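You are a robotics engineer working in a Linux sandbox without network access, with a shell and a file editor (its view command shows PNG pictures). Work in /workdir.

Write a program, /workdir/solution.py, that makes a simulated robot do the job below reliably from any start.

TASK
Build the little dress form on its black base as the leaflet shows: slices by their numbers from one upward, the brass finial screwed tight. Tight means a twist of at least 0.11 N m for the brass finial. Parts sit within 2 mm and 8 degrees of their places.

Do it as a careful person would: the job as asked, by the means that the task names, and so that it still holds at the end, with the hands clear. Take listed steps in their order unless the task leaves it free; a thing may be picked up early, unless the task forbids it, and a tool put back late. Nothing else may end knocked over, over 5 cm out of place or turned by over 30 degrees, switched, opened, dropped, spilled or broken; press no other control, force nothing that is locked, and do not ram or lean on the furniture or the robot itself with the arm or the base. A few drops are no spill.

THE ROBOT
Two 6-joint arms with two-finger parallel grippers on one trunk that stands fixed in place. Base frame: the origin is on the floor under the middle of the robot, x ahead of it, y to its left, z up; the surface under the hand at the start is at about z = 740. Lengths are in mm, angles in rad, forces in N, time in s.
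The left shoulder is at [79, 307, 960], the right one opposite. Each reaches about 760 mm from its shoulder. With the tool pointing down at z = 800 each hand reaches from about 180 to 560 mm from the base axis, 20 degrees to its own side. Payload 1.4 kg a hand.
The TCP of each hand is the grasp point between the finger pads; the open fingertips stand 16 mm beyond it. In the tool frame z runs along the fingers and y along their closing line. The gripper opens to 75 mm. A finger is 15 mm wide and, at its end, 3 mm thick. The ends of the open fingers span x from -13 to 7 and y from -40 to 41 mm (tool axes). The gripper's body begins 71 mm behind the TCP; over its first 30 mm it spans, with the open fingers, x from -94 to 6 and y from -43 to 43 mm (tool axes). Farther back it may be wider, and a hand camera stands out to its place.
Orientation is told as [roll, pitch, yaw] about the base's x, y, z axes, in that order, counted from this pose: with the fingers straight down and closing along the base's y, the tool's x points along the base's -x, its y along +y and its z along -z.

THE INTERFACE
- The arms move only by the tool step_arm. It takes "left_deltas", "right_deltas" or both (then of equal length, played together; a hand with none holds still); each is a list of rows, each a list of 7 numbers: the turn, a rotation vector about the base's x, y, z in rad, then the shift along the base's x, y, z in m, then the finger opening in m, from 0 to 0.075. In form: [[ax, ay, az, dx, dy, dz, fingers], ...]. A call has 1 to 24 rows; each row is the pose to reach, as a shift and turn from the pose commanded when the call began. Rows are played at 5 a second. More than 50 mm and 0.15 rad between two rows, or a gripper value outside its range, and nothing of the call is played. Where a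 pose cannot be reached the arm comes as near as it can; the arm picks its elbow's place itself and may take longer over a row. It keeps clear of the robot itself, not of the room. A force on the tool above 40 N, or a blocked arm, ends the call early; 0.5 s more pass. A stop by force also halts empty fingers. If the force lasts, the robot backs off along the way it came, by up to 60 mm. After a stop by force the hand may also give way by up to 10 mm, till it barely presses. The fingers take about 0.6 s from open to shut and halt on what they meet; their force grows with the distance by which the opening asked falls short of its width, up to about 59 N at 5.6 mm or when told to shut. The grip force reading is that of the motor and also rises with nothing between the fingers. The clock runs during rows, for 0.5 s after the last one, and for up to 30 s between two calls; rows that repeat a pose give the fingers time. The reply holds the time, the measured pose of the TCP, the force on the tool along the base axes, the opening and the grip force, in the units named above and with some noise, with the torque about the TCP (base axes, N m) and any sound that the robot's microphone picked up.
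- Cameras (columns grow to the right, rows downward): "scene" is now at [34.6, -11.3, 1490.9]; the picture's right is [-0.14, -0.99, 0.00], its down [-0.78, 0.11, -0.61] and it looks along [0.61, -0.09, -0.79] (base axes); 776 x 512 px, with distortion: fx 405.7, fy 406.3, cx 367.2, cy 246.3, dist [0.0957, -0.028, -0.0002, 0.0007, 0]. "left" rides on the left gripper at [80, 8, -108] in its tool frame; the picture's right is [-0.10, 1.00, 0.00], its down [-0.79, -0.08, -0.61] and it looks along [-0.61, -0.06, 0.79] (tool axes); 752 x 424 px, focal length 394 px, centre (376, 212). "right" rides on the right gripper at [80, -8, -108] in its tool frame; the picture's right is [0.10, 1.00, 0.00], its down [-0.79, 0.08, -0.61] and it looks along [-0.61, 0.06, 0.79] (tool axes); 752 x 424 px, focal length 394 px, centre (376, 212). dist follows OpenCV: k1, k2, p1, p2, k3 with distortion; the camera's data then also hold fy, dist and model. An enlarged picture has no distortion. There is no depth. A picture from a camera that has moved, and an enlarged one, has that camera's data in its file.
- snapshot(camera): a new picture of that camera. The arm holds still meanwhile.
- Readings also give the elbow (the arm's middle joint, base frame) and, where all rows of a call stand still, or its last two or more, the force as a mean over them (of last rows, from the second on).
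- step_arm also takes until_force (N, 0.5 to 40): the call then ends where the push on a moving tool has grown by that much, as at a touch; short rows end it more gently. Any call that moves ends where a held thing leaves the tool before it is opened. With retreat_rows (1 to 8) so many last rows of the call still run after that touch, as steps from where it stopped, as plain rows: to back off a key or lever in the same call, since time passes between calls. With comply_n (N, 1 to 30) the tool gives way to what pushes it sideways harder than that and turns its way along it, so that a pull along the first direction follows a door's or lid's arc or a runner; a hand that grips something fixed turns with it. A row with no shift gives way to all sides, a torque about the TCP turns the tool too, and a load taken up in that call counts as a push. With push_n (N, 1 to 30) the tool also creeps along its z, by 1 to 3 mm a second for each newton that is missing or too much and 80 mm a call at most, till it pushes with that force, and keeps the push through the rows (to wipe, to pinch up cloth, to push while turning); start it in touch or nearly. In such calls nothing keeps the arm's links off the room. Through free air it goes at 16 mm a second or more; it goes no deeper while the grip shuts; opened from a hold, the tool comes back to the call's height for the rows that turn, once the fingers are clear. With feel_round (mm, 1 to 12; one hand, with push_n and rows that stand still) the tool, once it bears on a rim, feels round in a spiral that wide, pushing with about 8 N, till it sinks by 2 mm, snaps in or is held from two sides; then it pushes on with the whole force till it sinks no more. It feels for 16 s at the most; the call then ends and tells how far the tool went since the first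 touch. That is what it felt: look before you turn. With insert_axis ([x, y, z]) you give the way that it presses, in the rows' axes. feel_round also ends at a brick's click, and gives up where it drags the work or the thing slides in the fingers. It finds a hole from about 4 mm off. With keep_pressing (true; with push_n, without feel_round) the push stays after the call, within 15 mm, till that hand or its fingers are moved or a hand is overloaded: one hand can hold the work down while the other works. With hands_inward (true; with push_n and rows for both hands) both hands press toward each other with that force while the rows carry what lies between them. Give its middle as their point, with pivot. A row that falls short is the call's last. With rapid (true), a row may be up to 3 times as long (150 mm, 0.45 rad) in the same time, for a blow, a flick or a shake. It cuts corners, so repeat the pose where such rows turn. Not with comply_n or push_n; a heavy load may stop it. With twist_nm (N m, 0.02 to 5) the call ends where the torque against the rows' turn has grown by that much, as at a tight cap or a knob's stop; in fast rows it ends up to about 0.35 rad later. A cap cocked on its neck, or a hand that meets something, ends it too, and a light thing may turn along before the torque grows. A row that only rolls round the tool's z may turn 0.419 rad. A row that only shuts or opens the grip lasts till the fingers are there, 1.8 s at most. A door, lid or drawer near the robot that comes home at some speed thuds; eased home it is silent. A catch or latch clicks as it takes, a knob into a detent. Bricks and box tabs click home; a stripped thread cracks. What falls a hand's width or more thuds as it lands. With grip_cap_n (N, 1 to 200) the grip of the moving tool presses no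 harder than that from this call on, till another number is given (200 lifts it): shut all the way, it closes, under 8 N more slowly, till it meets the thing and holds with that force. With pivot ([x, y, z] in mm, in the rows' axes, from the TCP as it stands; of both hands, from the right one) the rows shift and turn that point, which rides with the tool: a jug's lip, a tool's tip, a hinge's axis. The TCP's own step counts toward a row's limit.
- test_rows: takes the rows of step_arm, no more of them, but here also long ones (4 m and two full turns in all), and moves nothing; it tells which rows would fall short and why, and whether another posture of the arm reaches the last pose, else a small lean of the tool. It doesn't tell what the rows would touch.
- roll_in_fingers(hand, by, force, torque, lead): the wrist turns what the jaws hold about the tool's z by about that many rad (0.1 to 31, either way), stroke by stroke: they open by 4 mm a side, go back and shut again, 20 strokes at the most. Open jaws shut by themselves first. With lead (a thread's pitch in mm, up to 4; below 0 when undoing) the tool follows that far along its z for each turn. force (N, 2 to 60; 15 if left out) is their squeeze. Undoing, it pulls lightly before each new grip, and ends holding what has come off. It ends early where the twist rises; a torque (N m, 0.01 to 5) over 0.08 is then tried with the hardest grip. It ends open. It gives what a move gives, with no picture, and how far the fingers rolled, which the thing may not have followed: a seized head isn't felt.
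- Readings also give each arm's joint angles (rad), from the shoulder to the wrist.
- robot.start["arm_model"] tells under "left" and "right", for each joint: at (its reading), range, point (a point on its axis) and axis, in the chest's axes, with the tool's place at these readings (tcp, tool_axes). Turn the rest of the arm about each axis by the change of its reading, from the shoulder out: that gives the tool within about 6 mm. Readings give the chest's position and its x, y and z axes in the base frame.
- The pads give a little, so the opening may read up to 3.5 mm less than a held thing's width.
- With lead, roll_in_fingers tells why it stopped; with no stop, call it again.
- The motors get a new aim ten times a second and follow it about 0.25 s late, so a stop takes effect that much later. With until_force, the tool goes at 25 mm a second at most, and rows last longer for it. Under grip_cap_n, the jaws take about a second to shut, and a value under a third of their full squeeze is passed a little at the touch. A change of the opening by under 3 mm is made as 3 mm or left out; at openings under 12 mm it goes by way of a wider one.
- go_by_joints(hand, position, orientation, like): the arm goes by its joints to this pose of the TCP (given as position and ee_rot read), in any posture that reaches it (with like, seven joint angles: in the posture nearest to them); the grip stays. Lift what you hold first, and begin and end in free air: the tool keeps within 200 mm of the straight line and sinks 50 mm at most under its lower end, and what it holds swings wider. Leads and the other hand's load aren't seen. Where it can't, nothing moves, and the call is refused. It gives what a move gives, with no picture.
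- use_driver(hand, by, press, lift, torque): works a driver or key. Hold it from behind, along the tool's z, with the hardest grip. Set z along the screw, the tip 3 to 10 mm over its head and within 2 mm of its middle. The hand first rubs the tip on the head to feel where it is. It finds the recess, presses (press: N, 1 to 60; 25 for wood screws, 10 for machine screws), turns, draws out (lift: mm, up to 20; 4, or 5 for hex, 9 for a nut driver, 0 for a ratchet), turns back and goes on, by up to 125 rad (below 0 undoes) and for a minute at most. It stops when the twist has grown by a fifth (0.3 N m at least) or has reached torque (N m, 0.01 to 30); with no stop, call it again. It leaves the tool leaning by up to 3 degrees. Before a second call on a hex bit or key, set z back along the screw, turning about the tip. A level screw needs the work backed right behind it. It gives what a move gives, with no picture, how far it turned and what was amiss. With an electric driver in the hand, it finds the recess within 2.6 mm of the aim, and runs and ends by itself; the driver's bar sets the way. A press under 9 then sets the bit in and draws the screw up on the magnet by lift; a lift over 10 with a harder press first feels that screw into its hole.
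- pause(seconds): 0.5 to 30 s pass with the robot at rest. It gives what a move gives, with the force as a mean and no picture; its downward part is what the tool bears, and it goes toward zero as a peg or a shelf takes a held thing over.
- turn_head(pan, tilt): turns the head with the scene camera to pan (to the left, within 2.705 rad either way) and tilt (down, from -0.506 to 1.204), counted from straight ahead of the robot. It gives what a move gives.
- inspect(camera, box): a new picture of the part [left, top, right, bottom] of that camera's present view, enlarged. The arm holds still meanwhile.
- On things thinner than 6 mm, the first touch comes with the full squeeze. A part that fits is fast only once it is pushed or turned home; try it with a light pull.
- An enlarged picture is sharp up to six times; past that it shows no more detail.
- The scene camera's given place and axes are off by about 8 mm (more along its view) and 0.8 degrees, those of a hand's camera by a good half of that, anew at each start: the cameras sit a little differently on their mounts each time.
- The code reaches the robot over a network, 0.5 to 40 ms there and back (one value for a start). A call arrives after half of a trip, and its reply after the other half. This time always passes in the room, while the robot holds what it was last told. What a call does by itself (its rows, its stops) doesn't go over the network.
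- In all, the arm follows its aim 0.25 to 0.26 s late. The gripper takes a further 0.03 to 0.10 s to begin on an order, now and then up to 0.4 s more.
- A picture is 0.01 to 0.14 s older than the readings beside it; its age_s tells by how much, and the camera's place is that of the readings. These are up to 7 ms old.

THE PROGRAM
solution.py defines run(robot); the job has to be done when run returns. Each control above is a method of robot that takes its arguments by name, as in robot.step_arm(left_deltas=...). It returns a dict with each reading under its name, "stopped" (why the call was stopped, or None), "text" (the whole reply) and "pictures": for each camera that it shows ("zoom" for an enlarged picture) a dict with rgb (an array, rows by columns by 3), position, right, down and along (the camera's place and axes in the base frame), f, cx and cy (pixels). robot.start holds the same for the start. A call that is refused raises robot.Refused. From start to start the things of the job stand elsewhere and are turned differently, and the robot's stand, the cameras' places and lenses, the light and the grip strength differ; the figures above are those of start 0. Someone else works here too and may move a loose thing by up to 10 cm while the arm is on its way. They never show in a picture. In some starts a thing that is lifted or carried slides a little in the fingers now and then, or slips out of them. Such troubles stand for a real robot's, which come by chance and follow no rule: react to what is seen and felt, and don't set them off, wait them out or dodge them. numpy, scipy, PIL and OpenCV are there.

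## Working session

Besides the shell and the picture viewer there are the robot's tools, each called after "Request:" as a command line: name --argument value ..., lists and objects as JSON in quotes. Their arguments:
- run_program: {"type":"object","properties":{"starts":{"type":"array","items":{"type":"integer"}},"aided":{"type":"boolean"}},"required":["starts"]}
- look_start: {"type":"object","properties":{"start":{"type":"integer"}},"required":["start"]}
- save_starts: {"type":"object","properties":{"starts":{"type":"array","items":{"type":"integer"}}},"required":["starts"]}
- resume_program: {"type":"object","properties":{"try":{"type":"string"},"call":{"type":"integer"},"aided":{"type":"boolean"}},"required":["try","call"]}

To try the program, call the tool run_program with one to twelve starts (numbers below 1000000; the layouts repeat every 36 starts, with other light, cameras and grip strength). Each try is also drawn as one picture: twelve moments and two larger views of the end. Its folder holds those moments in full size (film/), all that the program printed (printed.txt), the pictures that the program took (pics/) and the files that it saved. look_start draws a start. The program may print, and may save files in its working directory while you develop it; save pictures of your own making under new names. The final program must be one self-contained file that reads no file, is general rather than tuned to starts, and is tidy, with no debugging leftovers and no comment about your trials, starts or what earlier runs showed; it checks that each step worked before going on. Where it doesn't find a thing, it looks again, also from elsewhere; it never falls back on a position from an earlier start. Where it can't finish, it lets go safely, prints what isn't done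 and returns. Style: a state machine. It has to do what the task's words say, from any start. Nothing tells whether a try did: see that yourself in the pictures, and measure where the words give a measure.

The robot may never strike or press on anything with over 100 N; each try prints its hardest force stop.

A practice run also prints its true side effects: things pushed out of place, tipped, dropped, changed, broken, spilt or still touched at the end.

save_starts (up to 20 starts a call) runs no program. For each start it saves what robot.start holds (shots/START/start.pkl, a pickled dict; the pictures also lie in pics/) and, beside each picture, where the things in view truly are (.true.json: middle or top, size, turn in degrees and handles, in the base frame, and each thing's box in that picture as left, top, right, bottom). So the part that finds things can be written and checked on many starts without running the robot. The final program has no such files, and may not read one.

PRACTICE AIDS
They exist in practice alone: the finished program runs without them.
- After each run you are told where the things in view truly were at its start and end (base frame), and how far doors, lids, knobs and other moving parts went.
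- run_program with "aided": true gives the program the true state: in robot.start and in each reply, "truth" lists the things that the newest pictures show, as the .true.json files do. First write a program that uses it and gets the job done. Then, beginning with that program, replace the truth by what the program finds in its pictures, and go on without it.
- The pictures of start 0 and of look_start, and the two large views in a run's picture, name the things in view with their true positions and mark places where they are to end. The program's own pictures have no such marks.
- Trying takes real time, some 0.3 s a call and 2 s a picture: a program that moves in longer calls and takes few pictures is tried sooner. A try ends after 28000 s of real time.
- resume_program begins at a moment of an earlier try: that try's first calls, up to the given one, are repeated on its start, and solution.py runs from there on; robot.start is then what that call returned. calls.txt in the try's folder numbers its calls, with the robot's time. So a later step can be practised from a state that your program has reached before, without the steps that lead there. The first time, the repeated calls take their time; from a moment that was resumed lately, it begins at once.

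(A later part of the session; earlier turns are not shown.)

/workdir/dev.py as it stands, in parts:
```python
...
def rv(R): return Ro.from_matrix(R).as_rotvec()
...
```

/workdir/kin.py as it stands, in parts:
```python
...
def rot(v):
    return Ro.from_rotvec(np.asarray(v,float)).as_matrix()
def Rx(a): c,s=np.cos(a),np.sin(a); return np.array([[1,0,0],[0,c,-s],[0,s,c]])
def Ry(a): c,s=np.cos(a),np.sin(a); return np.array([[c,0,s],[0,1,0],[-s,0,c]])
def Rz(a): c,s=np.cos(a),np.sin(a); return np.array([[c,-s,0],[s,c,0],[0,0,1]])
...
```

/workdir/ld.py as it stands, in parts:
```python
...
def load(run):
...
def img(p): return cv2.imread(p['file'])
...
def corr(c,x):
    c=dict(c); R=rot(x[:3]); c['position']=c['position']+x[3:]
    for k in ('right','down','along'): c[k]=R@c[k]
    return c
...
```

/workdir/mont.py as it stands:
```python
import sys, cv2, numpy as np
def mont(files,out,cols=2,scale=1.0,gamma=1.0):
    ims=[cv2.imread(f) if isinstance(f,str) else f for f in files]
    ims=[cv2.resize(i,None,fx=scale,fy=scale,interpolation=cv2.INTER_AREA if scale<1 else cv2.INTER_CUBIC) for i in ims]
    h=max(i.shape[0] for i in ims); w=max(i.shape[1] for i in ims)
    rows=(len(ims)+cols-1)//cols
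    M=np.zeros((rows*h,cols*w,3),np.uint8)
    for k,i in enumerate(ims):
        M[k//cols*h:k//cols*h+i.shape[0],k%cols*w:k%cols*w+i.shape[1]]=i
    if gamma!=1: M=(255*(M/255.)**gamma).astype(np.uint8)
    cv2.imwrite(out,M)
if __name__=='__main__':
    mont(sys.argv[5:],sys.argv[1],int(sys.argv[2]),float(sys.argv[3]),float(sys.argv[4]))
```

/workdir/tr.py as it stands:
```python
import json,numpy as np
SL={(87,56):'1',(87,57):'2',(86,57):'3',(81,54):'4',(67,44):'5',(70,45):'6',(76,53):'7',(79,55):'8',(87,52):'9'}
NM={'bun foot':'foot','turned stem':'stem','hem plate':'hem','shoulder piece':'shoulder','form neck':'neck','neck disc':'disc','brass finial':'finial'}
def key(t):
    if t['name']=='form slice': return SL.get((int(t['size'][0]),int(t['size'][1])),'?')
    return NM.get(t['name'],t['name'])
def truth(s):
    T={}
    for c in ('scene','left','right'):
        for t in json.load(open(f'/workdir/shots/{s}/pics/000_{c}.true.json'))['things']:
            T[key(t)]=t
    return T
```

```bash
cd /workdir; cat > vis.py <<'EOF'
import numpy as np, cv2
from scipy.spatial import ConvexHull
from kin import rot,Rz,Rx,Ry
def pose(R=np.eye(3), p=(0,0,0)):
    T=np.eye(4); T[:3,:3]=R; T[:3,3]=p; return T
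def inv(T): return pose(T[:3,:3].T,-T[:3,:3].T@T[:3,3])
def apply(T,P): return np.asarray(P,float)@T[:3,:3].T+T[:3,3]
def unit(v): return v/(np.linalg.norm(v,axis=-1,keepdims=True)+1e-12)
def nudge(T,x): return pose(rot(x[:3])@T[:3,:3],T[:3,3]+x[3:])
def planes_of(P):
    return np.unique(ConvexHull(P).equations.round(3),axis=0)
def hidden(P,eye,planes,skin):
    gap=-(P@planes[:,:3].T+planes[:,3]+skin); rate=(eye-P)@planes[:,:3].T
    t=gap/np.where(abs(rate)<1e-9,1e-9,rate)
    return np.maximum(np.where(rate<0,t,0).max(1),0)<np.where(rate>=0,t,1).min(1)
class Shape:
    """lofts: list of (rings K x N x 3, kind); kind 'solid' or 'line'"""
    def __init__(s,lofts,spacing=1.5):
        I0,I1,N1,N2,SH,LO=[],[],[],[],[],[]; base=0; s.hulls=[]
        for li,(V,kind) in enumerate(lofts):
            K,N,_=V.shape; idx=base+np.arange(K*N).reshape(K,N); base+=K*N
            nx=np.roll(V,-1,1)
            F=unit(np.cross(nx[1:]-V[:-1],V[1:]-nx[:-1]))
            up=np.tile([0,0,1.],(1,N,1))
            G=np.concatenate([-up,F,up]) if kind=='solid' else np.concatenate([up,up])*(1 if kind=='top' else -1)
            for a,b,n1,n2 in ((idx,np.roll(idx,-1,1),G[:-1],G[1:]),(idx[:-1],idx[1:],np.roll(F,1,1),F)):
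                I0.append(a.ravel());I1.append(b.ravel());N1.append(n1.reshape(-1,3));N2.append(n2.reshape(-1,3))
                SH.append(((n1*n2).sum(-1)<0.87).ravel()|(kind!='solid')); LO.append(np.full(a.size,li))
            if kind=='solid': s.hulls.append(planes_of(V[:,::max(1,N//24)].reshape(-1,3)))
        s.V=np.concatenate([V.reshape(-1,3) for V,_ in lofts])
        I0,I1,N1,N2,SH,LO=map(np.concatenate,(I0,I1,N1,N2,SH,LO))
        L=np.linalg.norm(s.V[I1]-s.V[I0],axis=1); n=np.maximum(1,np.round(L/spacing)).astype(int)
        e=np.repeat(np.arange(len(n)),n); t=(np.concatenate([np.arange(k) for k in n])+.5)/n[e]
        s.i0,s.i1,s.t=I0[e],I1[e],t[:,None]; s.n1,s.n2,s.sharp,s.loft=N1[e],N2[e],SH[e],LO[e]; s.length=(L/n)[e]
        s.P=s.points(s.V); s.T=unit(s.V[s.i1]-s.V[s.i0])
    def points(s,V): return V[s.i0]*(1-s.t)+V[s.i1]*s.t
    def seen(s,eye):
        d=unit(eye-s.P); a=(d*s.n1).sum(1); b=(d*s.n2).sum(1)
        i=np.nonzero((a*b<0)|(s.sharp&(a>0)&(b>0)))[0]
        for h in s.hulls: i=i[~hidden(s.P[i],eye,h,0.5)]
        return i
class View:
    def __init__(s,c,rgb,T=None):
        s.T=pose(np.array([c['right'],c['down'],c['along']]).T,c['position']) if T is None else T
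        s.f=c['f']; s.c=np.array([c['cx'],c['cy']])-PIX; s.rgb=rgb
        s.im=cv2.GaussianBlur(np.sqrt(rgb.astype(np.float32)+6)*16,(0,0),1.0); s.fields={}; s.blocks=[]
    @property
    def eye(s): return s.T[:3,3]
    def project(s,P):
        X=(np.asarray(P,float)-s.eye)@s.T[:3,:3]; return X[...,:2]/X[...,2:]*s.f+s.c
    def scale(s,p): return s.f/max(1,(p-s.eye)@s.T[:3,2])
    def sample(s,u,im=None):
        u=u.astype(np.float32); return cv2.remap(s.im if im is None else im,u[...,0],u[...,1],cv2.INTER_LINEAR,borderMode=cv2.BORDER_REPLICATE)
    def outline(s,shape,T):
        i=shape.seen(apply(inv(T),s.eye)); P=apply(T,shape.P[i]); u=s.project(P)
        t=s.project(P+shape.T[i]@T[:3,:3].T*0.1)-u
        size=np.linalg.norm(t,axis=1)*10/s.scale(T[:3,3]); n=unit(t)[:,::-1]*[1,-1]
        ok=(u>4).all(1)&(u<np.array(s.im.shape[1::-1])-5).all(1)
        for Tb,h,skin in s.blocks:
            Ti=inv(Tb); ok&=~hidden(apply(Ti,P),apply(Ti,s.eye),h,skin)
        return i[ok],P[ok],u[ok],n[ok],(size*shape.length[i])[ok]
    def field(s,step):
        if step not in s.fields:
            im=cv2.resize(s.im,None,fx=1/step,fy=1/step,interpolation=cv2.INTER_AREA)
            gx,gy=cv2.Sobel(im,-1,1,0)/8,cv2.Sobel(im,-1,0,1)/8
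            z=np.stack([(gx*gx-gy*gy).sum(2),2*(gx*gy).sum(2)],-1)
            s.fields[step]=cv2.GaussianBlur(z/(np.linalg.norm(z,axis=2,keepdims=True)+30),(0,0),0.9)
        return s.fields[step]
    def slide(s,shape,T,reach,grain=0.8):
        k=s.scale(T[:3,3]); step=max(1,int(round(k*grain))); G=s.field(step); r=int(reach*k/step)+1
        _,_,u,n,w=s.outline(shape,T)
        if len(u)<10: return -1,T
        u=np.round((u+.5)/step-.5).astype(int); u=np.minimum(u,np.array(G.shape[1::-1])-1)
        lo=u.min(0); hi=u.max(0)+1
        K=np.zeros((hi[1]-lo[1],hi[0]-lo[0],2),np.float32)
        np.add.at(K,(u[:,1]-lo[1],u[:,0]-lo[0]),np.stack([n[:,0]**2-n[:,1]**2,2*n[:,0]*n[:,1]],1)*w[:,None])
        G=cv2.copyMakeBorder(G,r,r,r,r,cv2.BORDER_CONSTANT,value=0)[lo[1]:hi[1]+2*r,lo[0]:hi[0]+2*r]
        _,best,_,at=cv2.minMaxLoc(cv2.matchTemplate(G,K,cv2.TM_CCORR))
        d=(np.array(at)-r)*step/k
        return best/w.sum(),pose(T[:3,:3],T[:3,3]+s.T[:3,:2]@d)
    def edges(s,shape,T,reach):
        i,P,u,n,w=s.outline(shape,T); k=s.scale(T[:3,3])
        if len(i)<5: return i,P,np.zeros((len(i),3)),np.zeros(len(i)),w*0,w
        R=max(reach*k,1.5); r=int(R*1.5)+3; o=np.arange(-r,r+1)
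        t=n[:,::-1]*[1,-1]*min(2.,0.4*k)
        prof=sum(s.sample(u[:,None]+n[:,None]*o[:,None]+t[:,None]*j) for j in (-1,0,1))/3
        g=np.linalg.norm(prof[:,2:]-prof[:,:-2],axis=2)/2
        a,b,c=g[:,:-2],g[:,1:-1],g[:,2:]; o=o[2:-2]
        score=np.where((b>=a)&(b>c),b/(b+8)*np.exp(-.5*(o/R)**2),0); j=score.argmax(1); m=np.arange(len(j))
        a,b,c=a[m,j],b[m,j],c[m,j]
        d=(o[j]+np.clip(.5*(a-c)/np.minimum(a-2*b+c,-1e-6),-.5,.5))/k
        X=(P-s.eye)@s.T[:3,:3]
        J=np.c_[n,-(n*X[:,:2]).sum(1)/X[:,2]]*(s.f/X[:,2:]/k)@s.T[:3,:3].T
        return i,P,J,d,w*(score[m,j]>0)*b*b/(b*b+16),w
    def fit(s,shape,T,sigma,reaches=(2,1.2,.8,.5,.35,.35),prior=None):
        from scipy.spatial.transform import Rotation as Ro
        prior=T if prior is None else prior; W=np.diag(1/np.square(sigma)); floor=0.5/s.scale(T[:3,3])
        for reach in reaches:
            i,P,J,d,w,w0=s.edges(shape,T,reach)
            if len(i)<5: return T,0.
            J=np.c_[np.cross(P-T[:3,3],J),J]; x=np.zeros(6); c=max(reach*.4,floor)
            off=np.r_[Ro.from_matrix(prior[:3,:3]@T[:3,:3].T).as_rotvec(),prior[:3,3]-T[:3,3]]
            for _ in range(4):
                ww=w/(1+((d-J@x)/c)**2)**2/c**2/8
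                x=np.linalg.solve(J.T*ww@J+W,J.T*ww@d+W@off)
            T=nudge(T,x)
        return T,float((w*(abs(d-J@x)<max(.3,floor*1.5))).sum()/w0.sum())
    def draw(s,shape,T,im=None,col=(0,0,255)):
        im=s.rgb[...,::-1].copy() if im is None else im
        for u in s.outline(shape,T)[2]: cv2.circle(im,tuple(np.round(u*16).astype(int).tolist()),10,col,-1,cv2.LINE_AA,4)
        return im
PIX=0.5
def oval(a,b,z,n=2.,bust=0.,N=72,front=None,bx=12.,bw=14.,y0=0.):
    t=np.arange(N)*2*np.pi/N; c,s=np.cos(t),np.sin(t)
    x=a*np.sign(c)*abs(c)**(2/n); y=np.sign(s)*abs(s)**(2/n)
    y=y*np.where(s>0,b,b if front is None else front)+np.minimum(y,0)*bust*np.exp(-((abs(x)-bx)/bw)**2)
    return np.c_[x,y+y0,np.full(N,z)]
def turned(profile,N=48): return np.array([oval(r,r,z,N=N) for r,z in profile])
def peg(z,wb=12.3,wf=7.5,yb=6.5,yf=-6.5,h=9.,c=1.3,cz=1.3):
    k=(wb-wf)/(yb-yf); m=np.hypot(1,k)
    def ring(d,zz): 
        f,b=wf+k*d-m*d,wb-k*d-m*d
        return [[f,yf+d,zz],[b,yb-d,zz],[-b,yb-d,zz],[-f,yf+d,zz]]
    return np.array([ring(0,z),ring(0,z+h-cz),ring(c,z+h)])
EOF
cat > shp.py <<'EOF'
from vis import *
P0={}
for k,v in enumerate([(42.5,27,0),(43.3,28,0),(43.3,28.6,0),(40.5,27,0),(33.3,22.2,0),(32,20.8,0),(35,22.5,0),(38,23.8,6.5),(39.7,23.5,5.5),(43.3,20.3,0)]):
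    P0[f'ring{k}']=np.array([v[0],v[1],v[1],2.3,v[2]])
for k in range(1,10): P0[f'mid{k}']=np.zeros(3)
P0['bust']=np.array([13.,14.])
P0['H']=np.array([18.])
for k in ('foot','stem','hem','slice','shoulder','base'): P0['peg'+k]=np.array([12.3,7.5,6.5,-6.5,9,1.3,1.3])
P0['foot']=np.array([27,27,11,25,15,21,18.3,15,20,20])
P0['stem']=np.array([17.5,17.5,13,12,16,11,20,12,27,19,32,19,35])
P0['hem']=np.array([45,29,2.,11.5,2.5,14])
P0['shoulder']=np.array([43,19.5,39,18,29,15,16,13.5,18,2.2,0])
P0['neck']=np.array([16,14,18,3,33,2,34])
P0['disc']=np.array([16,8.3,15.3,9,3.4])
P0['finial']=np.array([10.7,14,9,16,4,16,4,18.5,6.3,20.5,6.3,22.5,2.5,27])
P0['base']=np.array([62,62,6,58,10,27,20,27,21.,21])
def lofts(k,P):
    def ring(v,z): return oval(v[0],v[1],z,v[3],v[4],front=v[2],bx=P['bust'][0],bw=P['bust'][1])
    if k.isdigit():
        i=int(k);H=P['H'][0];a,b=P[f'ring{i-1}'],P[f'ring{i}'];m=P[f'mid{i}'][[0,1,1,0,2]]*[1,1,1,0,1]
        return [(np.array([ring(a+(b-a)*t+m*4*t*(1-t),H*t) for t in (0,1/3,2/3,1)]),'solid'),(peg(H,*P['pegslice']),'solid')]
    v=P[k]
    if k=='foot': return [(turned([(v[0],0),(v[1],v[2]),(v[3],15),(v[5],18.3),(v[7],v[9])]),'solid'),(peg(v[9],*P['pegfoot']),'solid')]
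    if k=='stem': return [(turned([(v[0],0),(v[1],v[2]),(v[3],v[4])]),'solid'),(turned([(v[3],v[4]),(v[5],21),(v[7],27)]),'solid'),(turned([(v[7],27),(v[9],v[10]),(v[11],v[12])]),'solid'),(peg(v[12],*P['pegstem']),'solid')]
    if k=='hem': return [(np.array([oval(v[0],v[1],0,v[2]),oval(v[0],v[1],v[3],v[2]),oval(v[0]-v[4],v[1]-v[4]*v[1]/v[0],v[5],v[2])]),'solid'),(peg(v[5],*P['peghem']),'solid')]
    if k=='shoulder': return [(np.array([ring(P['ring9'],0),oval(v[0],v[1],3,v[9]),oval(v[2],v[3],7.5,v[9]),oval(v[4],v[5],13,v[9]),oval(v[6],v[7],v[8],2)]),'solid'),(peg(v[8],*P['pegshoulder']),'solid')]
    if k=='neck': return [(turned([(v[0],0),(v[1],v[2])]),'solid'),(turned([(v[3],v[2]),(v[3],v[4]),(v[5],v[6])],16),'solid')]
    if k=='disc': return [(turned([(v[0],0),(v[0],v[1]),(v[2],v[3])]),'solid'),(turned([(v[4],v[3])],16),'top')]
    if k=='finial': return [(turned([(v[0],0),(v[0],v[1]),(v[2],v[3])],32),'solid'),(turned([(v[6],v[7]),(v[8],v[9]),(v[10],v[11]),(v[12],v[13])],24),'solid')]
    if k=='base': return [(turned([(v[0],0),(v[1],v[2]),(v[3],v[4]),(v[5],v[6])],96),'solid'),(turned([(v[5],v[6])],72),'top'),(peg(v[6],*P['pegbase']),'solid')]
NAMES=['foot','stem','hem',*'123456789','shoulder','neck','disc','finial','base']
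def true_pose(k,t):
    y=np.radians(t['yaw']); c=np.array([*t['centre'][:2],740.])
    if k=='finial':
        R=Rz(y)@Ry(np.pi/2); return pose(R,c+[0,0,10.6]-R[:,2]*13.5)
    return pose(Rz(y),c+Rz(y)@[0,{'7':2.7,'8':2.7,'9':2.5}.get(k,0),0])
EOF
cat > t1.py <<'EOF'
from ld import *
from shp import *
from tr import truth
import time
S={k:Shape(lofts(k,P0)) for k in NAMES}
obs=[];ims=[]
for run,s in (('004',0),('004',1),('005',1),('005',7)):
    L=load(f'runs/{run}_start{s}');T=truth(s)
    for e in L:
        if e['name']!='inspect': continue
        k=e['tag'] if isinstance(e['tag'],str) else key(e['tag'])
        if k=='base': continue
        c=e['pics']['zoom']; v=View(c,img(c)[...,::-1]); T0=true_pose(k,T[k])
        best=(-1,)
        for fl in ((0,1) if k=='finial' else (0,)):
          Tf=T0@pose(Rx(np.pi),[0,0,27]) if fl else T0
          for dy in (-.07,0,.07):
            for dz in (-8,0,8):
                r=v.slide(S[k],nudge(Tf,np.r_[0,0,dy,v.T[:3,2]*dz]),30)
                if r[0]>best[0]: best=r
        scene=e['args']['camera']=='scene'
        T1,q=v.fit(S[k],best[1],[.02]*3+[10]*3 if scene else [.06]*3+[10]*3)
        obs.append(dict(k=k,c=c,T=T1,q=q,T0=T0,scene=scene,grp=(run,s),n=e['n'],cam=e['args']['camera'],last=e['last']))
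        if not scene and s==7: im=v.draw(S[k],T1); cv2.putText(im,f'{k} {best[0]:.2f} {q:.2f}',(5,30),0,1,(0,255,255),2); ims.append(im)
pickle.dump(obs,open('tmp/obs.pkl','wb'))
print(np.round([o['q'] for o in obs],2))
mont(ims[::4][:12],'tmp/a.png',3,0.68)
EOF
time python3 t1.py
```

```text
Traceback (most recent call last):
  File "/workdir/t1.py", line 19, in <module>
    r=v.slide(S[k],nudge(Tf,np.r_[0,0,dy,v.T[:3,2]*dz]),30)
              ~^^^
KeyError: 'form base'

real	0m8.604s
user	0m8.224s
sys	0m0.299s
```

View /workdir/tmp/a.png

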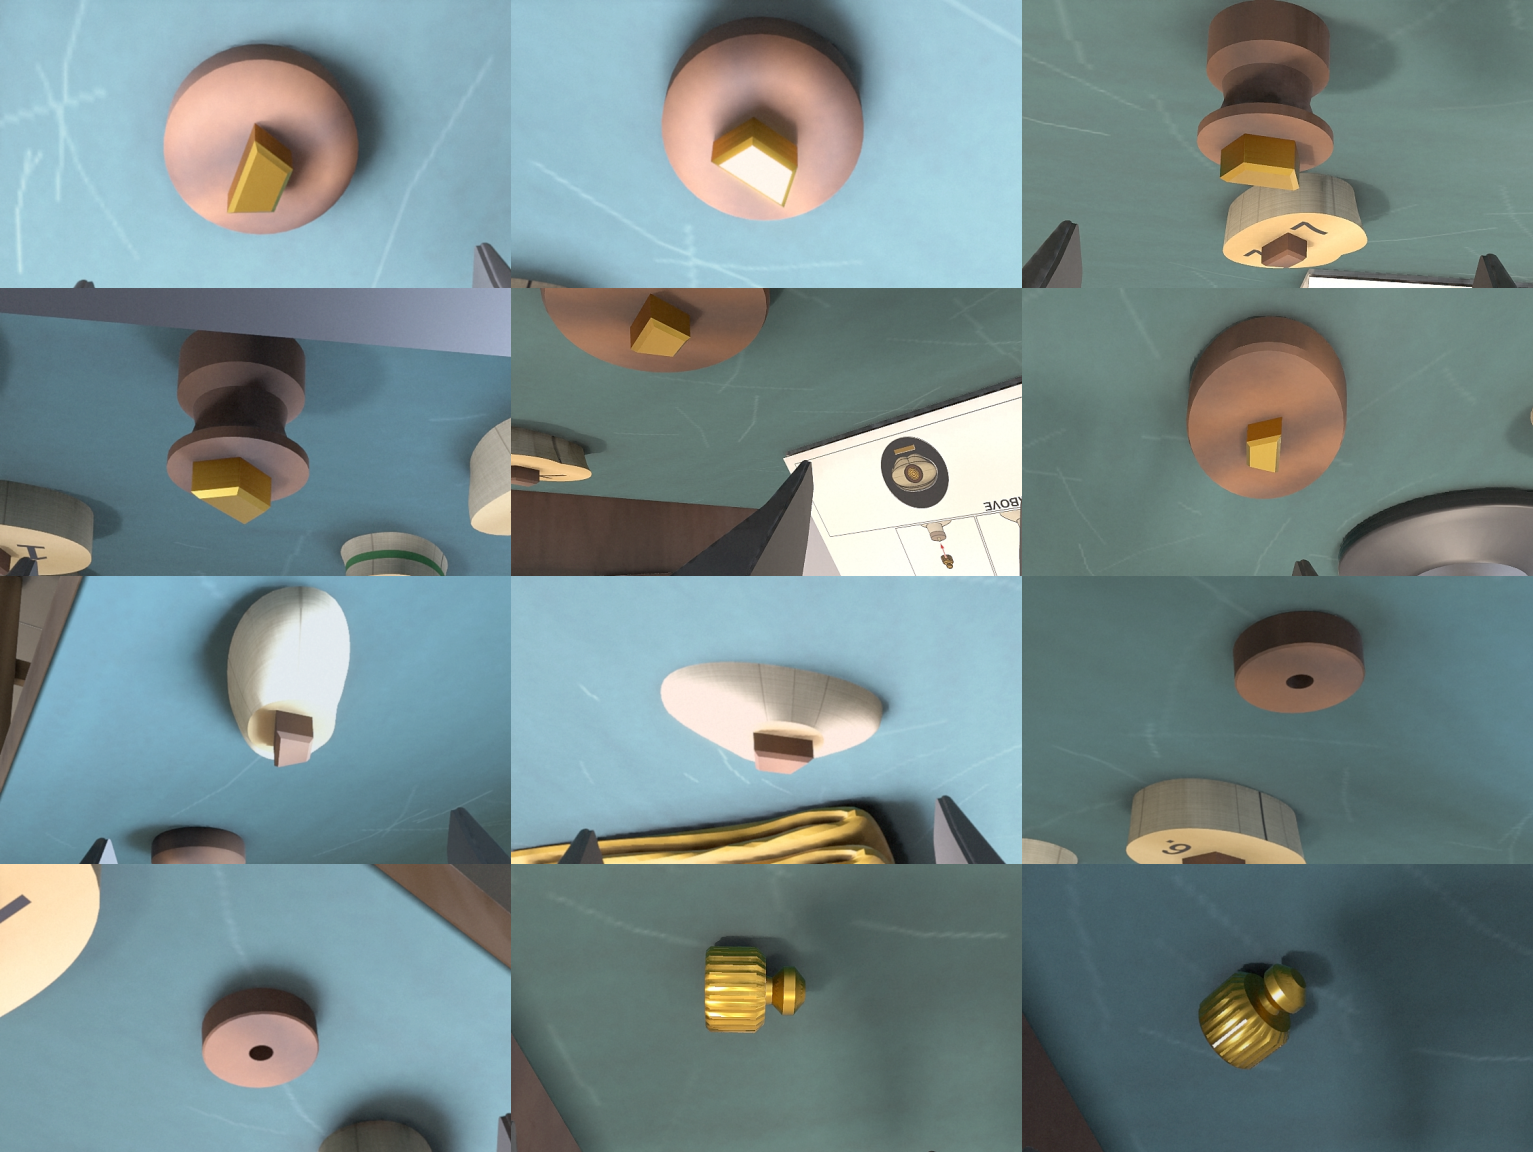

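```bash
cd /workdir; sed -i "s/'brass finial':'finial'/'brass finial':'finial','form base':'base'/" tr.py; python3 - <<'EOF'
from tr import *
for s in range(12):
    t=truth(s).get('base'); print(s,t and (t['centre'],t['size'],t['yaw'],t['foot_top_z']))
EOF
sed -i "s/        if k=='base': continue/        if k=='base': continue\n        if k=='form base': k='base'/" t1.py; time python3 t1.py
```

```text
0 None
1 None
2 None
3 None
4 None
5 None
6 ([495.0, -140.0, 755.0], [124.0, 124.0, 30.0], -90.0, [740.0, 770.0])
7 ([395.0, -90.0, 755.0], [124.0, 124.0, 30.0], -90.0, [740.0, 770.0])
8 None
9 None
10 None
11 NoneTraceback (most recent call last):
  File "/workdir/t1.py", line 23, in <module>
    T1,q=v.fit(S[k],best[1],[.02]*3+[10]*3 if scene else [.06]*3+[10]*3)
                    ~~~~^^^
IndexError: tuple index out of range

real	0m9.617s
user	0m9.535s
sys	0m0.238s
```

View /workdir/tmp/a.png

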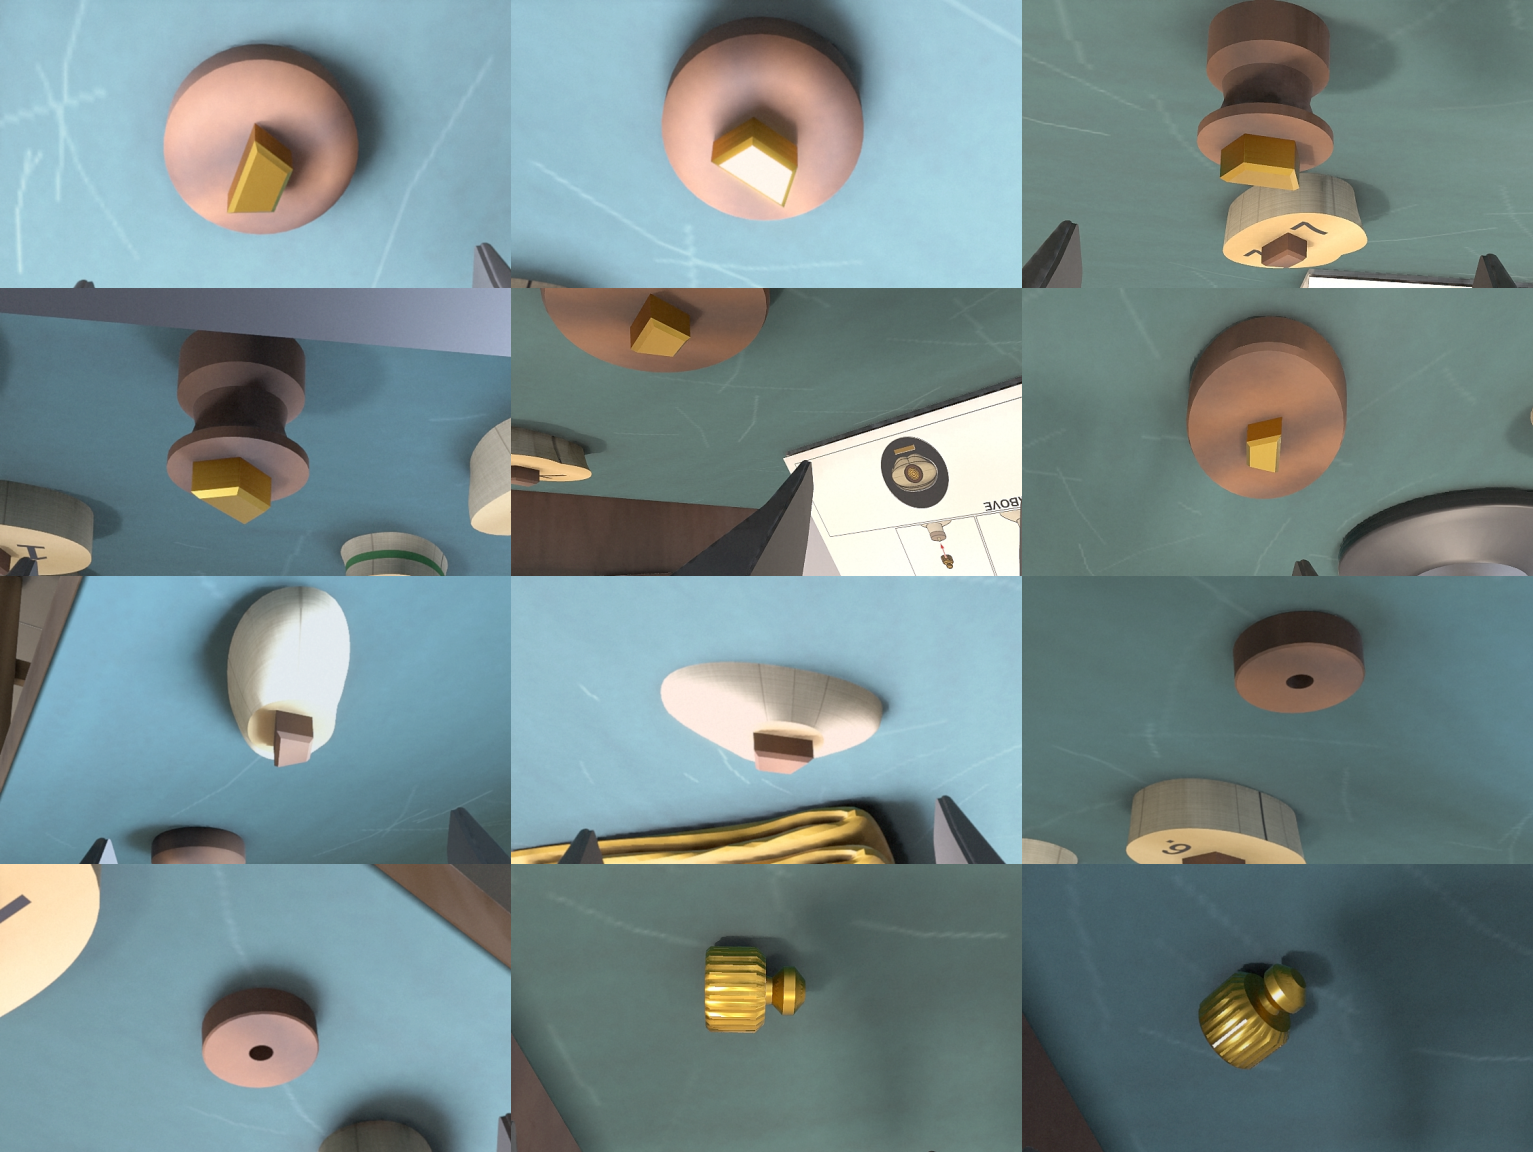

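```bash
cd /workdir; sed -i "s/best=(-1,)/best=(-2,T0)/" t1.py; time python3 t1.py
```

```text
[0.58 0.56 0.42 0.62 0.6  0.53 0.6  0.65 0.65 0.54 0.56 0.51 0.38 0.86 0.71 0.27 0.48 0.59 0.45 0.51 0.58 0.5  0.42 0.65 0.57 0.43 0.53 0.48 0.48 0.87 0.59 0.28 0.48
 0.59 0.44 0.52 0.58 0.5  0.42 0.65 0.57 0.42 0.54 0.49 0.48 0.87 0.58 0.27 0.54 0.62 0.51 0.55 0.94 0.94 0.94 0.93 0.62 0.52 0.64 0.66 0.62 0.44 0.57 0.61 0.48 0.58
 0.61 0.4  0.92 0.35 0.43 0.65 0.55 0.53 0.77 0.51 0.39 0.86 0.56 0.38 0.64 0.58 0.47 0.51 0.74 0.61 0.58 0.61 0.56 0.48 0.75 0.58 0.65 0.57 0.48 0.53 0.56 0.73 0.49
 0.53 0.39 0.66 0.65 0.54 0.43 0.62 0.61 0.56 0.5  0.66 0.57 0.51 0.62 0.43 0.91 0.64 0.29 0.5  0.95 0.4  0.93 0.37 0.57 0.6  0.9  0.08 0.61 0.53 0.65 0.53 0.59 0.6
 0.52 0.45 0.6  0.63 0.4  0.44 0.   0.   0.   0.   0.   0.   0.43 0.99 0.76 0.55 0.   0.   0.33 0.46 0.64 0.77 0.57 0.65 0.73 0.83 0.48 0.39 0.44 0.45 0.51 0.7  0.75
 0.59 0.53 0.48 0.58 0.42 0.6  0.53 0.65 0.52 0.68]
real	0m9.682s
user	0m9.598s
sys	0m0.243s
```

View /workdir/tmp/a.png

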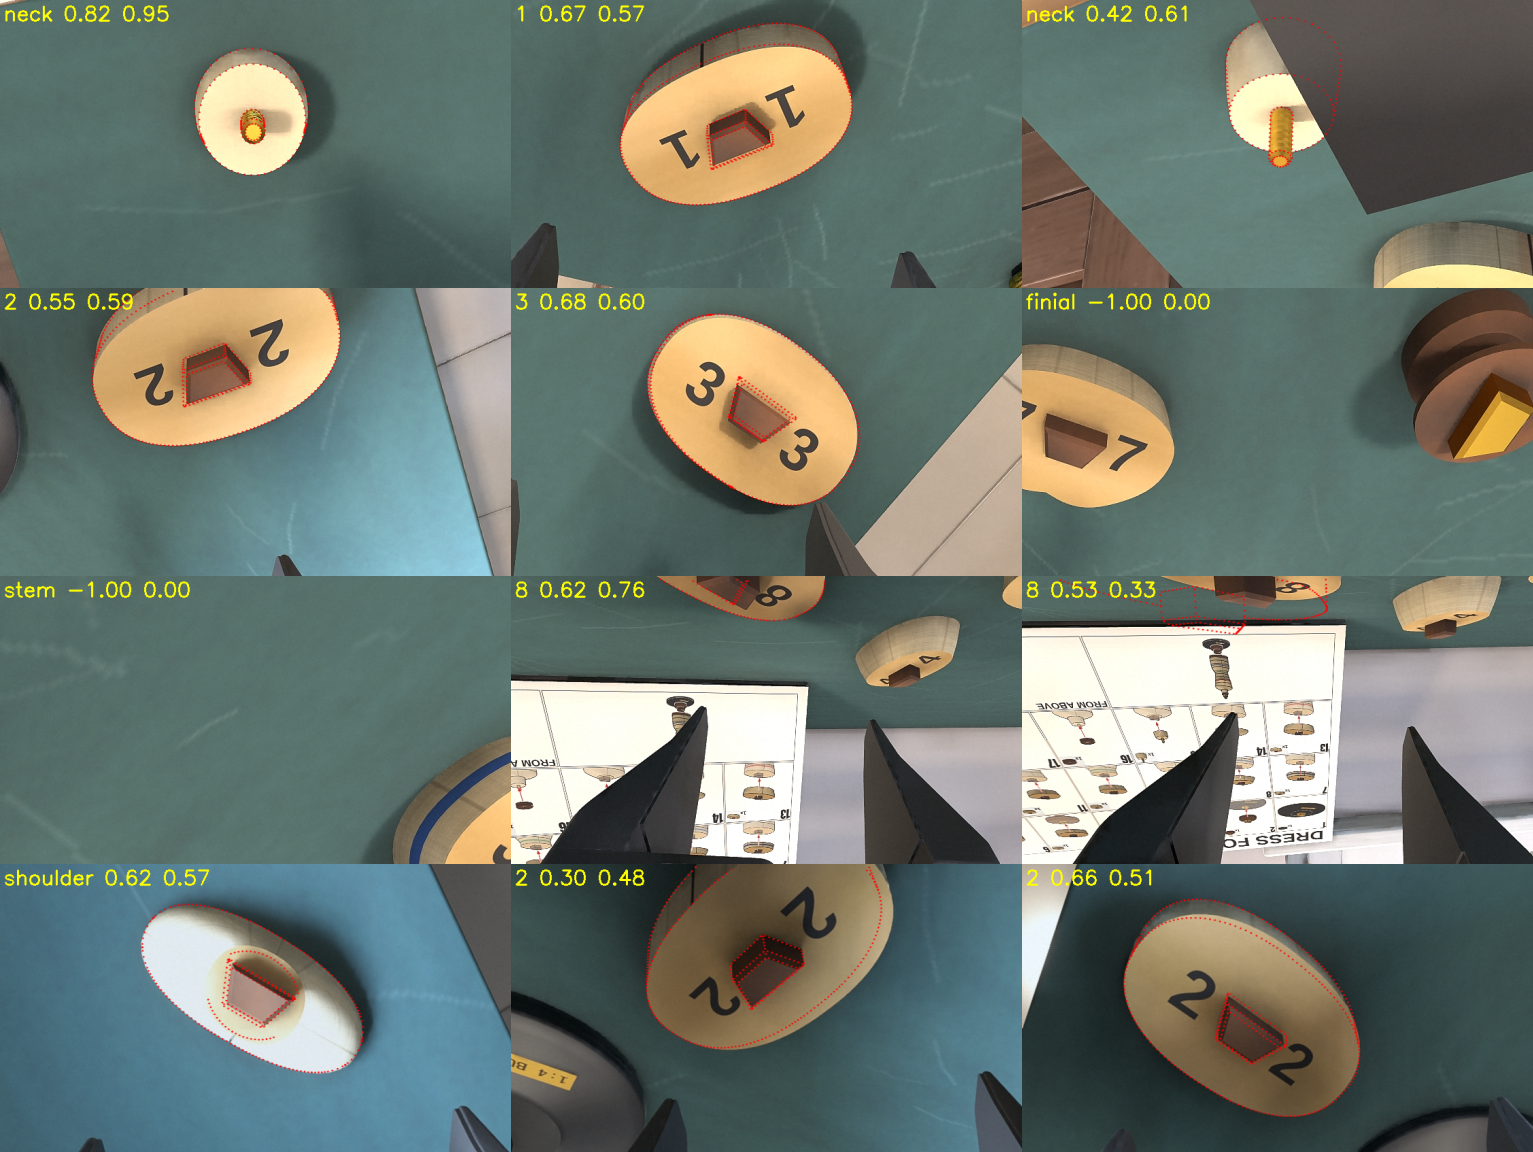

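```bash
cd /workdir; cat > ba.py <<'EOF'
from ld import *
from shp import *
import sys,os
obs=pickle.load(open('tmp/obs.pkl','rb'))
obs=[o for o in obs if o['q']>0.2]
P=dict(P0)
if os.path.exists('tmp/P.pkl'): P.update({k:v for k,v in pickle.load(open('tmp/P.pkl','rb')).items() if k in P0 and len(v)==len(P0[k]) and k not in sys.argv[2:]})
keys=list(P); sl={};n=0
for k in keys: sl[k]=slice(n,n+len(P[k])); n+=len(P[k])
x=np.concatenate([P[k] for k in keys]).astype(float); x0=np.concatenate([P0[k] for k in keys]).astype(float)
def un(x): return {k:x[sl[k]] for k in keys}
sg=np.full(n,1.5)
for k in range(10):
    sg[sl[f'ring{k}']][3]=.2
    if k not in (6,7,8,9): sg[sl[f'ring{k}']][4]=.001
for k in range(1,10):
    if k not in (7,8,9): sg[sl[f'mid{k}']][2]=.001
sg[sl['hem']][2]=.1; sg[sl['shoulder']][9]=.2
def verts(k,x): return np.concatenate([V.reshape(-1,3) for V,_ in lofts(k,un(x))])
def logT(T,T0): return np.r_[rv(T[:3,:3]@T0[:3,:3].T),T[:3,3]-T0[:3,3]]
rng=np.random.default_rng(0)
groups=sorted({o['grp'] for o in obs}); CC={g:np.zeros(6) for g in groups}
if os.path.exists('tmp/CC.pkl'): CC.update(pickle.load(open('tmp/CC.pkl','rb')))
def view(o):
    if 'rgb' not in o: o['rgb']=img(o['c'])[...,::-1]
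    return View(o['c'],o['rgb'])
for it,reach in enumerate(eval(sys.argv[1])):
    S={k:Shape(lofts(k,un(x))) for k in NAMES}
    dV={}
    for k in NAMES:
        V=verts(k,x); D=np.stack([(verts(k,x+np.eye(n)[j]*1e-3)-V)*1e3 for j in range(n)],-1); use=np.nonzero(abs(D).sum((0,1))>0)[0]; dV[k]=(use,D[...,use])
    N=n+6*len(groups)+6*len(obs); H=np.zeros((N,N)); g=np.zeros(N)
    H[range(n),range(n)]+=1/sg**2; g[:n]+=(x0-x)/sg**2
    for gi,gr in enumerate(groups):
        j=n+6*gi+np.arange(6); w=1/np.array([.02]*3+[10]*3)**2; H[j,j]+=w; g[j]-=w*CC[gr]
    for oi,o in enumerate(obs):
        v=view(o); sh=S[o['k']]; sig=[.015]*3+[8]*3 if o['scene'] else [.05]*3+[10]*3
        if it%4==2:
            best=v.fit(sh,o['T'],sig,(.8,.5,.35),prior=o['T'])
            for r in range(5):
                T=nudge(pose(o['T0'][:3,:3] if o['k']!='finial' else o['T'][:3,:3],o['T'][:3,3]),np.r_[rng.normal(0,.01 if o['scene'] else .04,3),v.T[:3,2]*rng.normal(0,3)])
                c=v.fit(sh,v.slide(sh,T,5)[1],sig)
                if c[1]>best[1]+.02: best=c
            o['T']=best[0]
        T=o['T']; i,Pw,J,d,w,w0=v.edges(sh,T,reach)
        o['q']=(w*(abs(d)<max(.3,.75/v.scale(T[:3,3])))).sum()/max(w0.sum(),1e-9)
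        c=max(reach*.4,.5/v.scale(T[:3,3])); ww=w/(1+(d/c)**2)**2/c**2/8*(o['q']>.3 or it<2)
        use,D=dV[o['k']]; Dp=D[sh.i0[i]]*(1-sh.t[i,:,None])+D[sh.i1[i]]*sh.t[i,:,None]
        Js=np.einsum('ij,ijk->ik',J@T[:3,:3],Dp); Jp=np.c_[np.cross(Pw-T[:3,3],J),J]
        jo=n+6*len(groups)+6*oi+np.arange(6); j=np.r_[use,jo]; A=np.c_[Js,Jp]
        H[np.ix_(j,j)]+=A.T*ww@A; g[j]+=A.T*ww@d
        if o['scene'] and o['k']!='finial':
            gi=groups.index(o['grp']); cc=CC[o['grp']]; eye=v.eye
            Te=pose(rot(cc[:3])@o['T0'][:3,:3],eye+rot(cc[:3])@(o['T0'][:3,3]-eye)+cc[3:])
            r=logT(Te,T); a=Te[:3,3]-eye
            B=np.eye(6); B[3:,:3]=-np.array([[0,-a[2],a[1]],[a[2],0,-a[0]],[-a[1],a[0],0]])
            A=np.c_[-B,np.eye(6)]; j=np.r_[n+6*gi+np.arange(6),jo]; w=1/np.array([.001,.001,.006,.4,.4,.1])**2
            H[np.ix_(j,j)]+=A.T*w@A; g[j]+=A.T*w@r; o['r']=r
        else:
            w=1/np.array([.06]*3+[15]*3)**2; H[jo,jo]+=w
            if o['k']!='finial': g[jo]+=w*logT(o['T0'],T)*[1,1,1,0,0,0]
    dx=np.linalg.solve(H,g)*1.3; x+=dx[:n]
    for gi,gr in enumerate(groups): CC[gr]=CC[gr]+dx[n+6*gi:n+6*gi+6]
    for oi,o in enumerate(obs): o['T']=nudge(o['T'],dx[n+6*len(groups)+6*oi:][:6])
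    print(it,reach,np.median([o['q'] for o in obs]).round(3),abs(dx[:n]).max().round(3))
P=un(x)
for k in keys: print(k,P[k].round(2))
print({k:np.median([o['q'] for o in obs if o['k']==k]).round(2).item() for k in NAMES})
print(np.std([o['r'] for o in obs if 'r' in o],0))
for o in obs: o.pop('rgb',None)
pickle.dump(P,open('tmp/P.pkl','wb')); pickle.dump(obs,open('tmp/obs.pkl','wb')); pickle.dump(CC,open('tmp/CC.pkl','wb'))
EOF
rm -f tmp/P.pkl tmp/CC.pkl; time python3 ba.py "[2,2,1.5,1.5,1.2,1,1,1,.8,.8,.6,.6,.5,.5,.4,.4,.4,.4]" | tail -45
```

```text
10 0.6 0.858 0.363
11 0.6 0.86 0.261
12 0.5 0.86 0.176
13 0.5 0.86 0.162
14 0.4 0.861 0.291
15 0.4 0.86 0.147
16 0.4 0.86 0.229
17 0.4 0.86 0.341
ring0 [43.06 27.79 26.18  2.31 -0.  ]
ring1 [43.55 29.39 26.69  2.29 -0.  ]
ring2 [43.28 30.4  26.69  2.3  -0.  ]
ring3 [40.45 28.24 25.89  2.29 -0.  ]
ring4 [33.38 21.63 22.5   2.3  -0.  ]
ring5 [31.82 19.88 21.51  2.3  -0.  ]
ring6 [34.93 21.5  23.39  2.29  0.11]
ring7 [37.93 22.73 26.98  2.32  4.92]
ring8 [39.84 24.02 25.56  2.27  3.15]
ring9 [43.41 21.38 18.95  2.28  0.08]
mid1 [ 0.1   0.01 -0.  ]
mid2 [-0.03 -0.04  0.  ]
mid3 [ 0.6   0.62 -0.  ]
mid4 [ 0.53  0.42 -0.  ]
mid5 [-0.19 -0.02 -0.  ]
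mid6 [-0.25 -0.    0.  ]
mid7 [-0.09  0.13 -0.4 ]
mid8 [-0.09 -0.07  0.56]
mid9 [ 0.8   0.7  -0.92]
bust [14.9  14.85]
H [17.97]
pegfoot [11.54  7.01  6.02 -6.02  9.59  1.26  1.57]
pegstem [11.51  7.03  6.03 -6.01  9.99  1.28  1.55]
peghem [11.49  6.98  6.   -6.01  9.02  1.26  1.62]
pegslice [11.52  7.01  5.95 -6.1   8.95  1.3   1.54]
pegshoulder [11.51  7.05  5.7  -6.31  8.96  1.28  1.55]
pegbase [11.54  7.01  6.01 -6.06 10.91  1.3   1.56]
foot [26.85 27.05 11.03 24.2  15.   21.84 18.3  15.   20.   18.47]
stem [17.45 17.53 12.06 12.94 16.03 11.3  20.   11.72 27.   18.97 31.03 19.05 34.14]
hem [44.91 29.02  2.   11.67  1.5  13.76]
shoulder [43.   18.03 40.31 16.49 30.59 14.91 17.88 14.87 17.74  2.31  0.  ]
neck [15.86 14.07 18.04  2.99 32.49  2.04 34.03]
disc [15.99  8.26 15.98  8.26  3.35]
finial [10.54 14.31  9.   15.59  4.   16.    4.08 18.44  5.98 20.62  5.75 22.17  2.7  27.05]
base [61.48 61.91  7.48 61.28  9.06 27.98 18.85 27.   21.   21.  ]
{'foot': 0.63, 'stem': 0.81, 'hem': 0.76, '1': 0.89, '2': 0.89, '3': 0.84, '4': 0.88, '5': 0.9, '6': 0.89, '7': 0.87, '8': 0.82, '9': 0.87, 'shoulder': 0.82, 'neck': 0.91, 'disc': 0.8, 'finial': 0.46, 'base': 0.79}
[0.    0.    0.003 0.613 0.757 0.028]
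real	1m40.274s
user	1m39.426s
sys	0m0.416s
```

```bash
cd /workdir; cat > ov.py <<'EOF'
from ld import *
from shp import *
import sys
obs=pickle.load(open('tmp/obs.pkl','rb'));P=pickle.load(open('tmp/P.pkl','rb'))
ims=[]
for k in sys.argv[2:]:
    sh=Shape(lofts(k,P)); O=[o for o in obs if o['k']==k]
    def el(o):
        v=o['c']['position']-o['T'][:3,3]; return v[2]/np.linalg.norm(v)+o['scene']*.2+(o['q']<.4)
    for o in sorted(O,key=el)[:int(sys.argv[1])]:
        v=View(o['c'],img(o['c'])[...,::-1]); u=v.project(apply(o['T'],sh.V)); c=(u.max(0)+u.min(0))/2; s=370/(u.max(0)-u.min(0)).max()
        M=np.array([[s,0,195-s*c[0]],[0,s,195-s*c[1]]]); im=cv2.warpAffine(v.rgb[...,::-1],M,(390,390),flags=cv2.INTER_CUBIC); im=(255*(im/255)**.7).astype(np.uint8)
        for p in v.outline(sh,o['T'])[2]: cv2.circle(im,tuple(np.round((M@[*p,1])*16).astype(int).tolist()),12,(0,0,255),-1,cv2.LINE_AA,4)
        ims.append(im)
mont(ims,'tmp/a.png',4)
EOF
python3 ov.py 2 foot stem finial base shoulder 8
```

```text
(no output)
```

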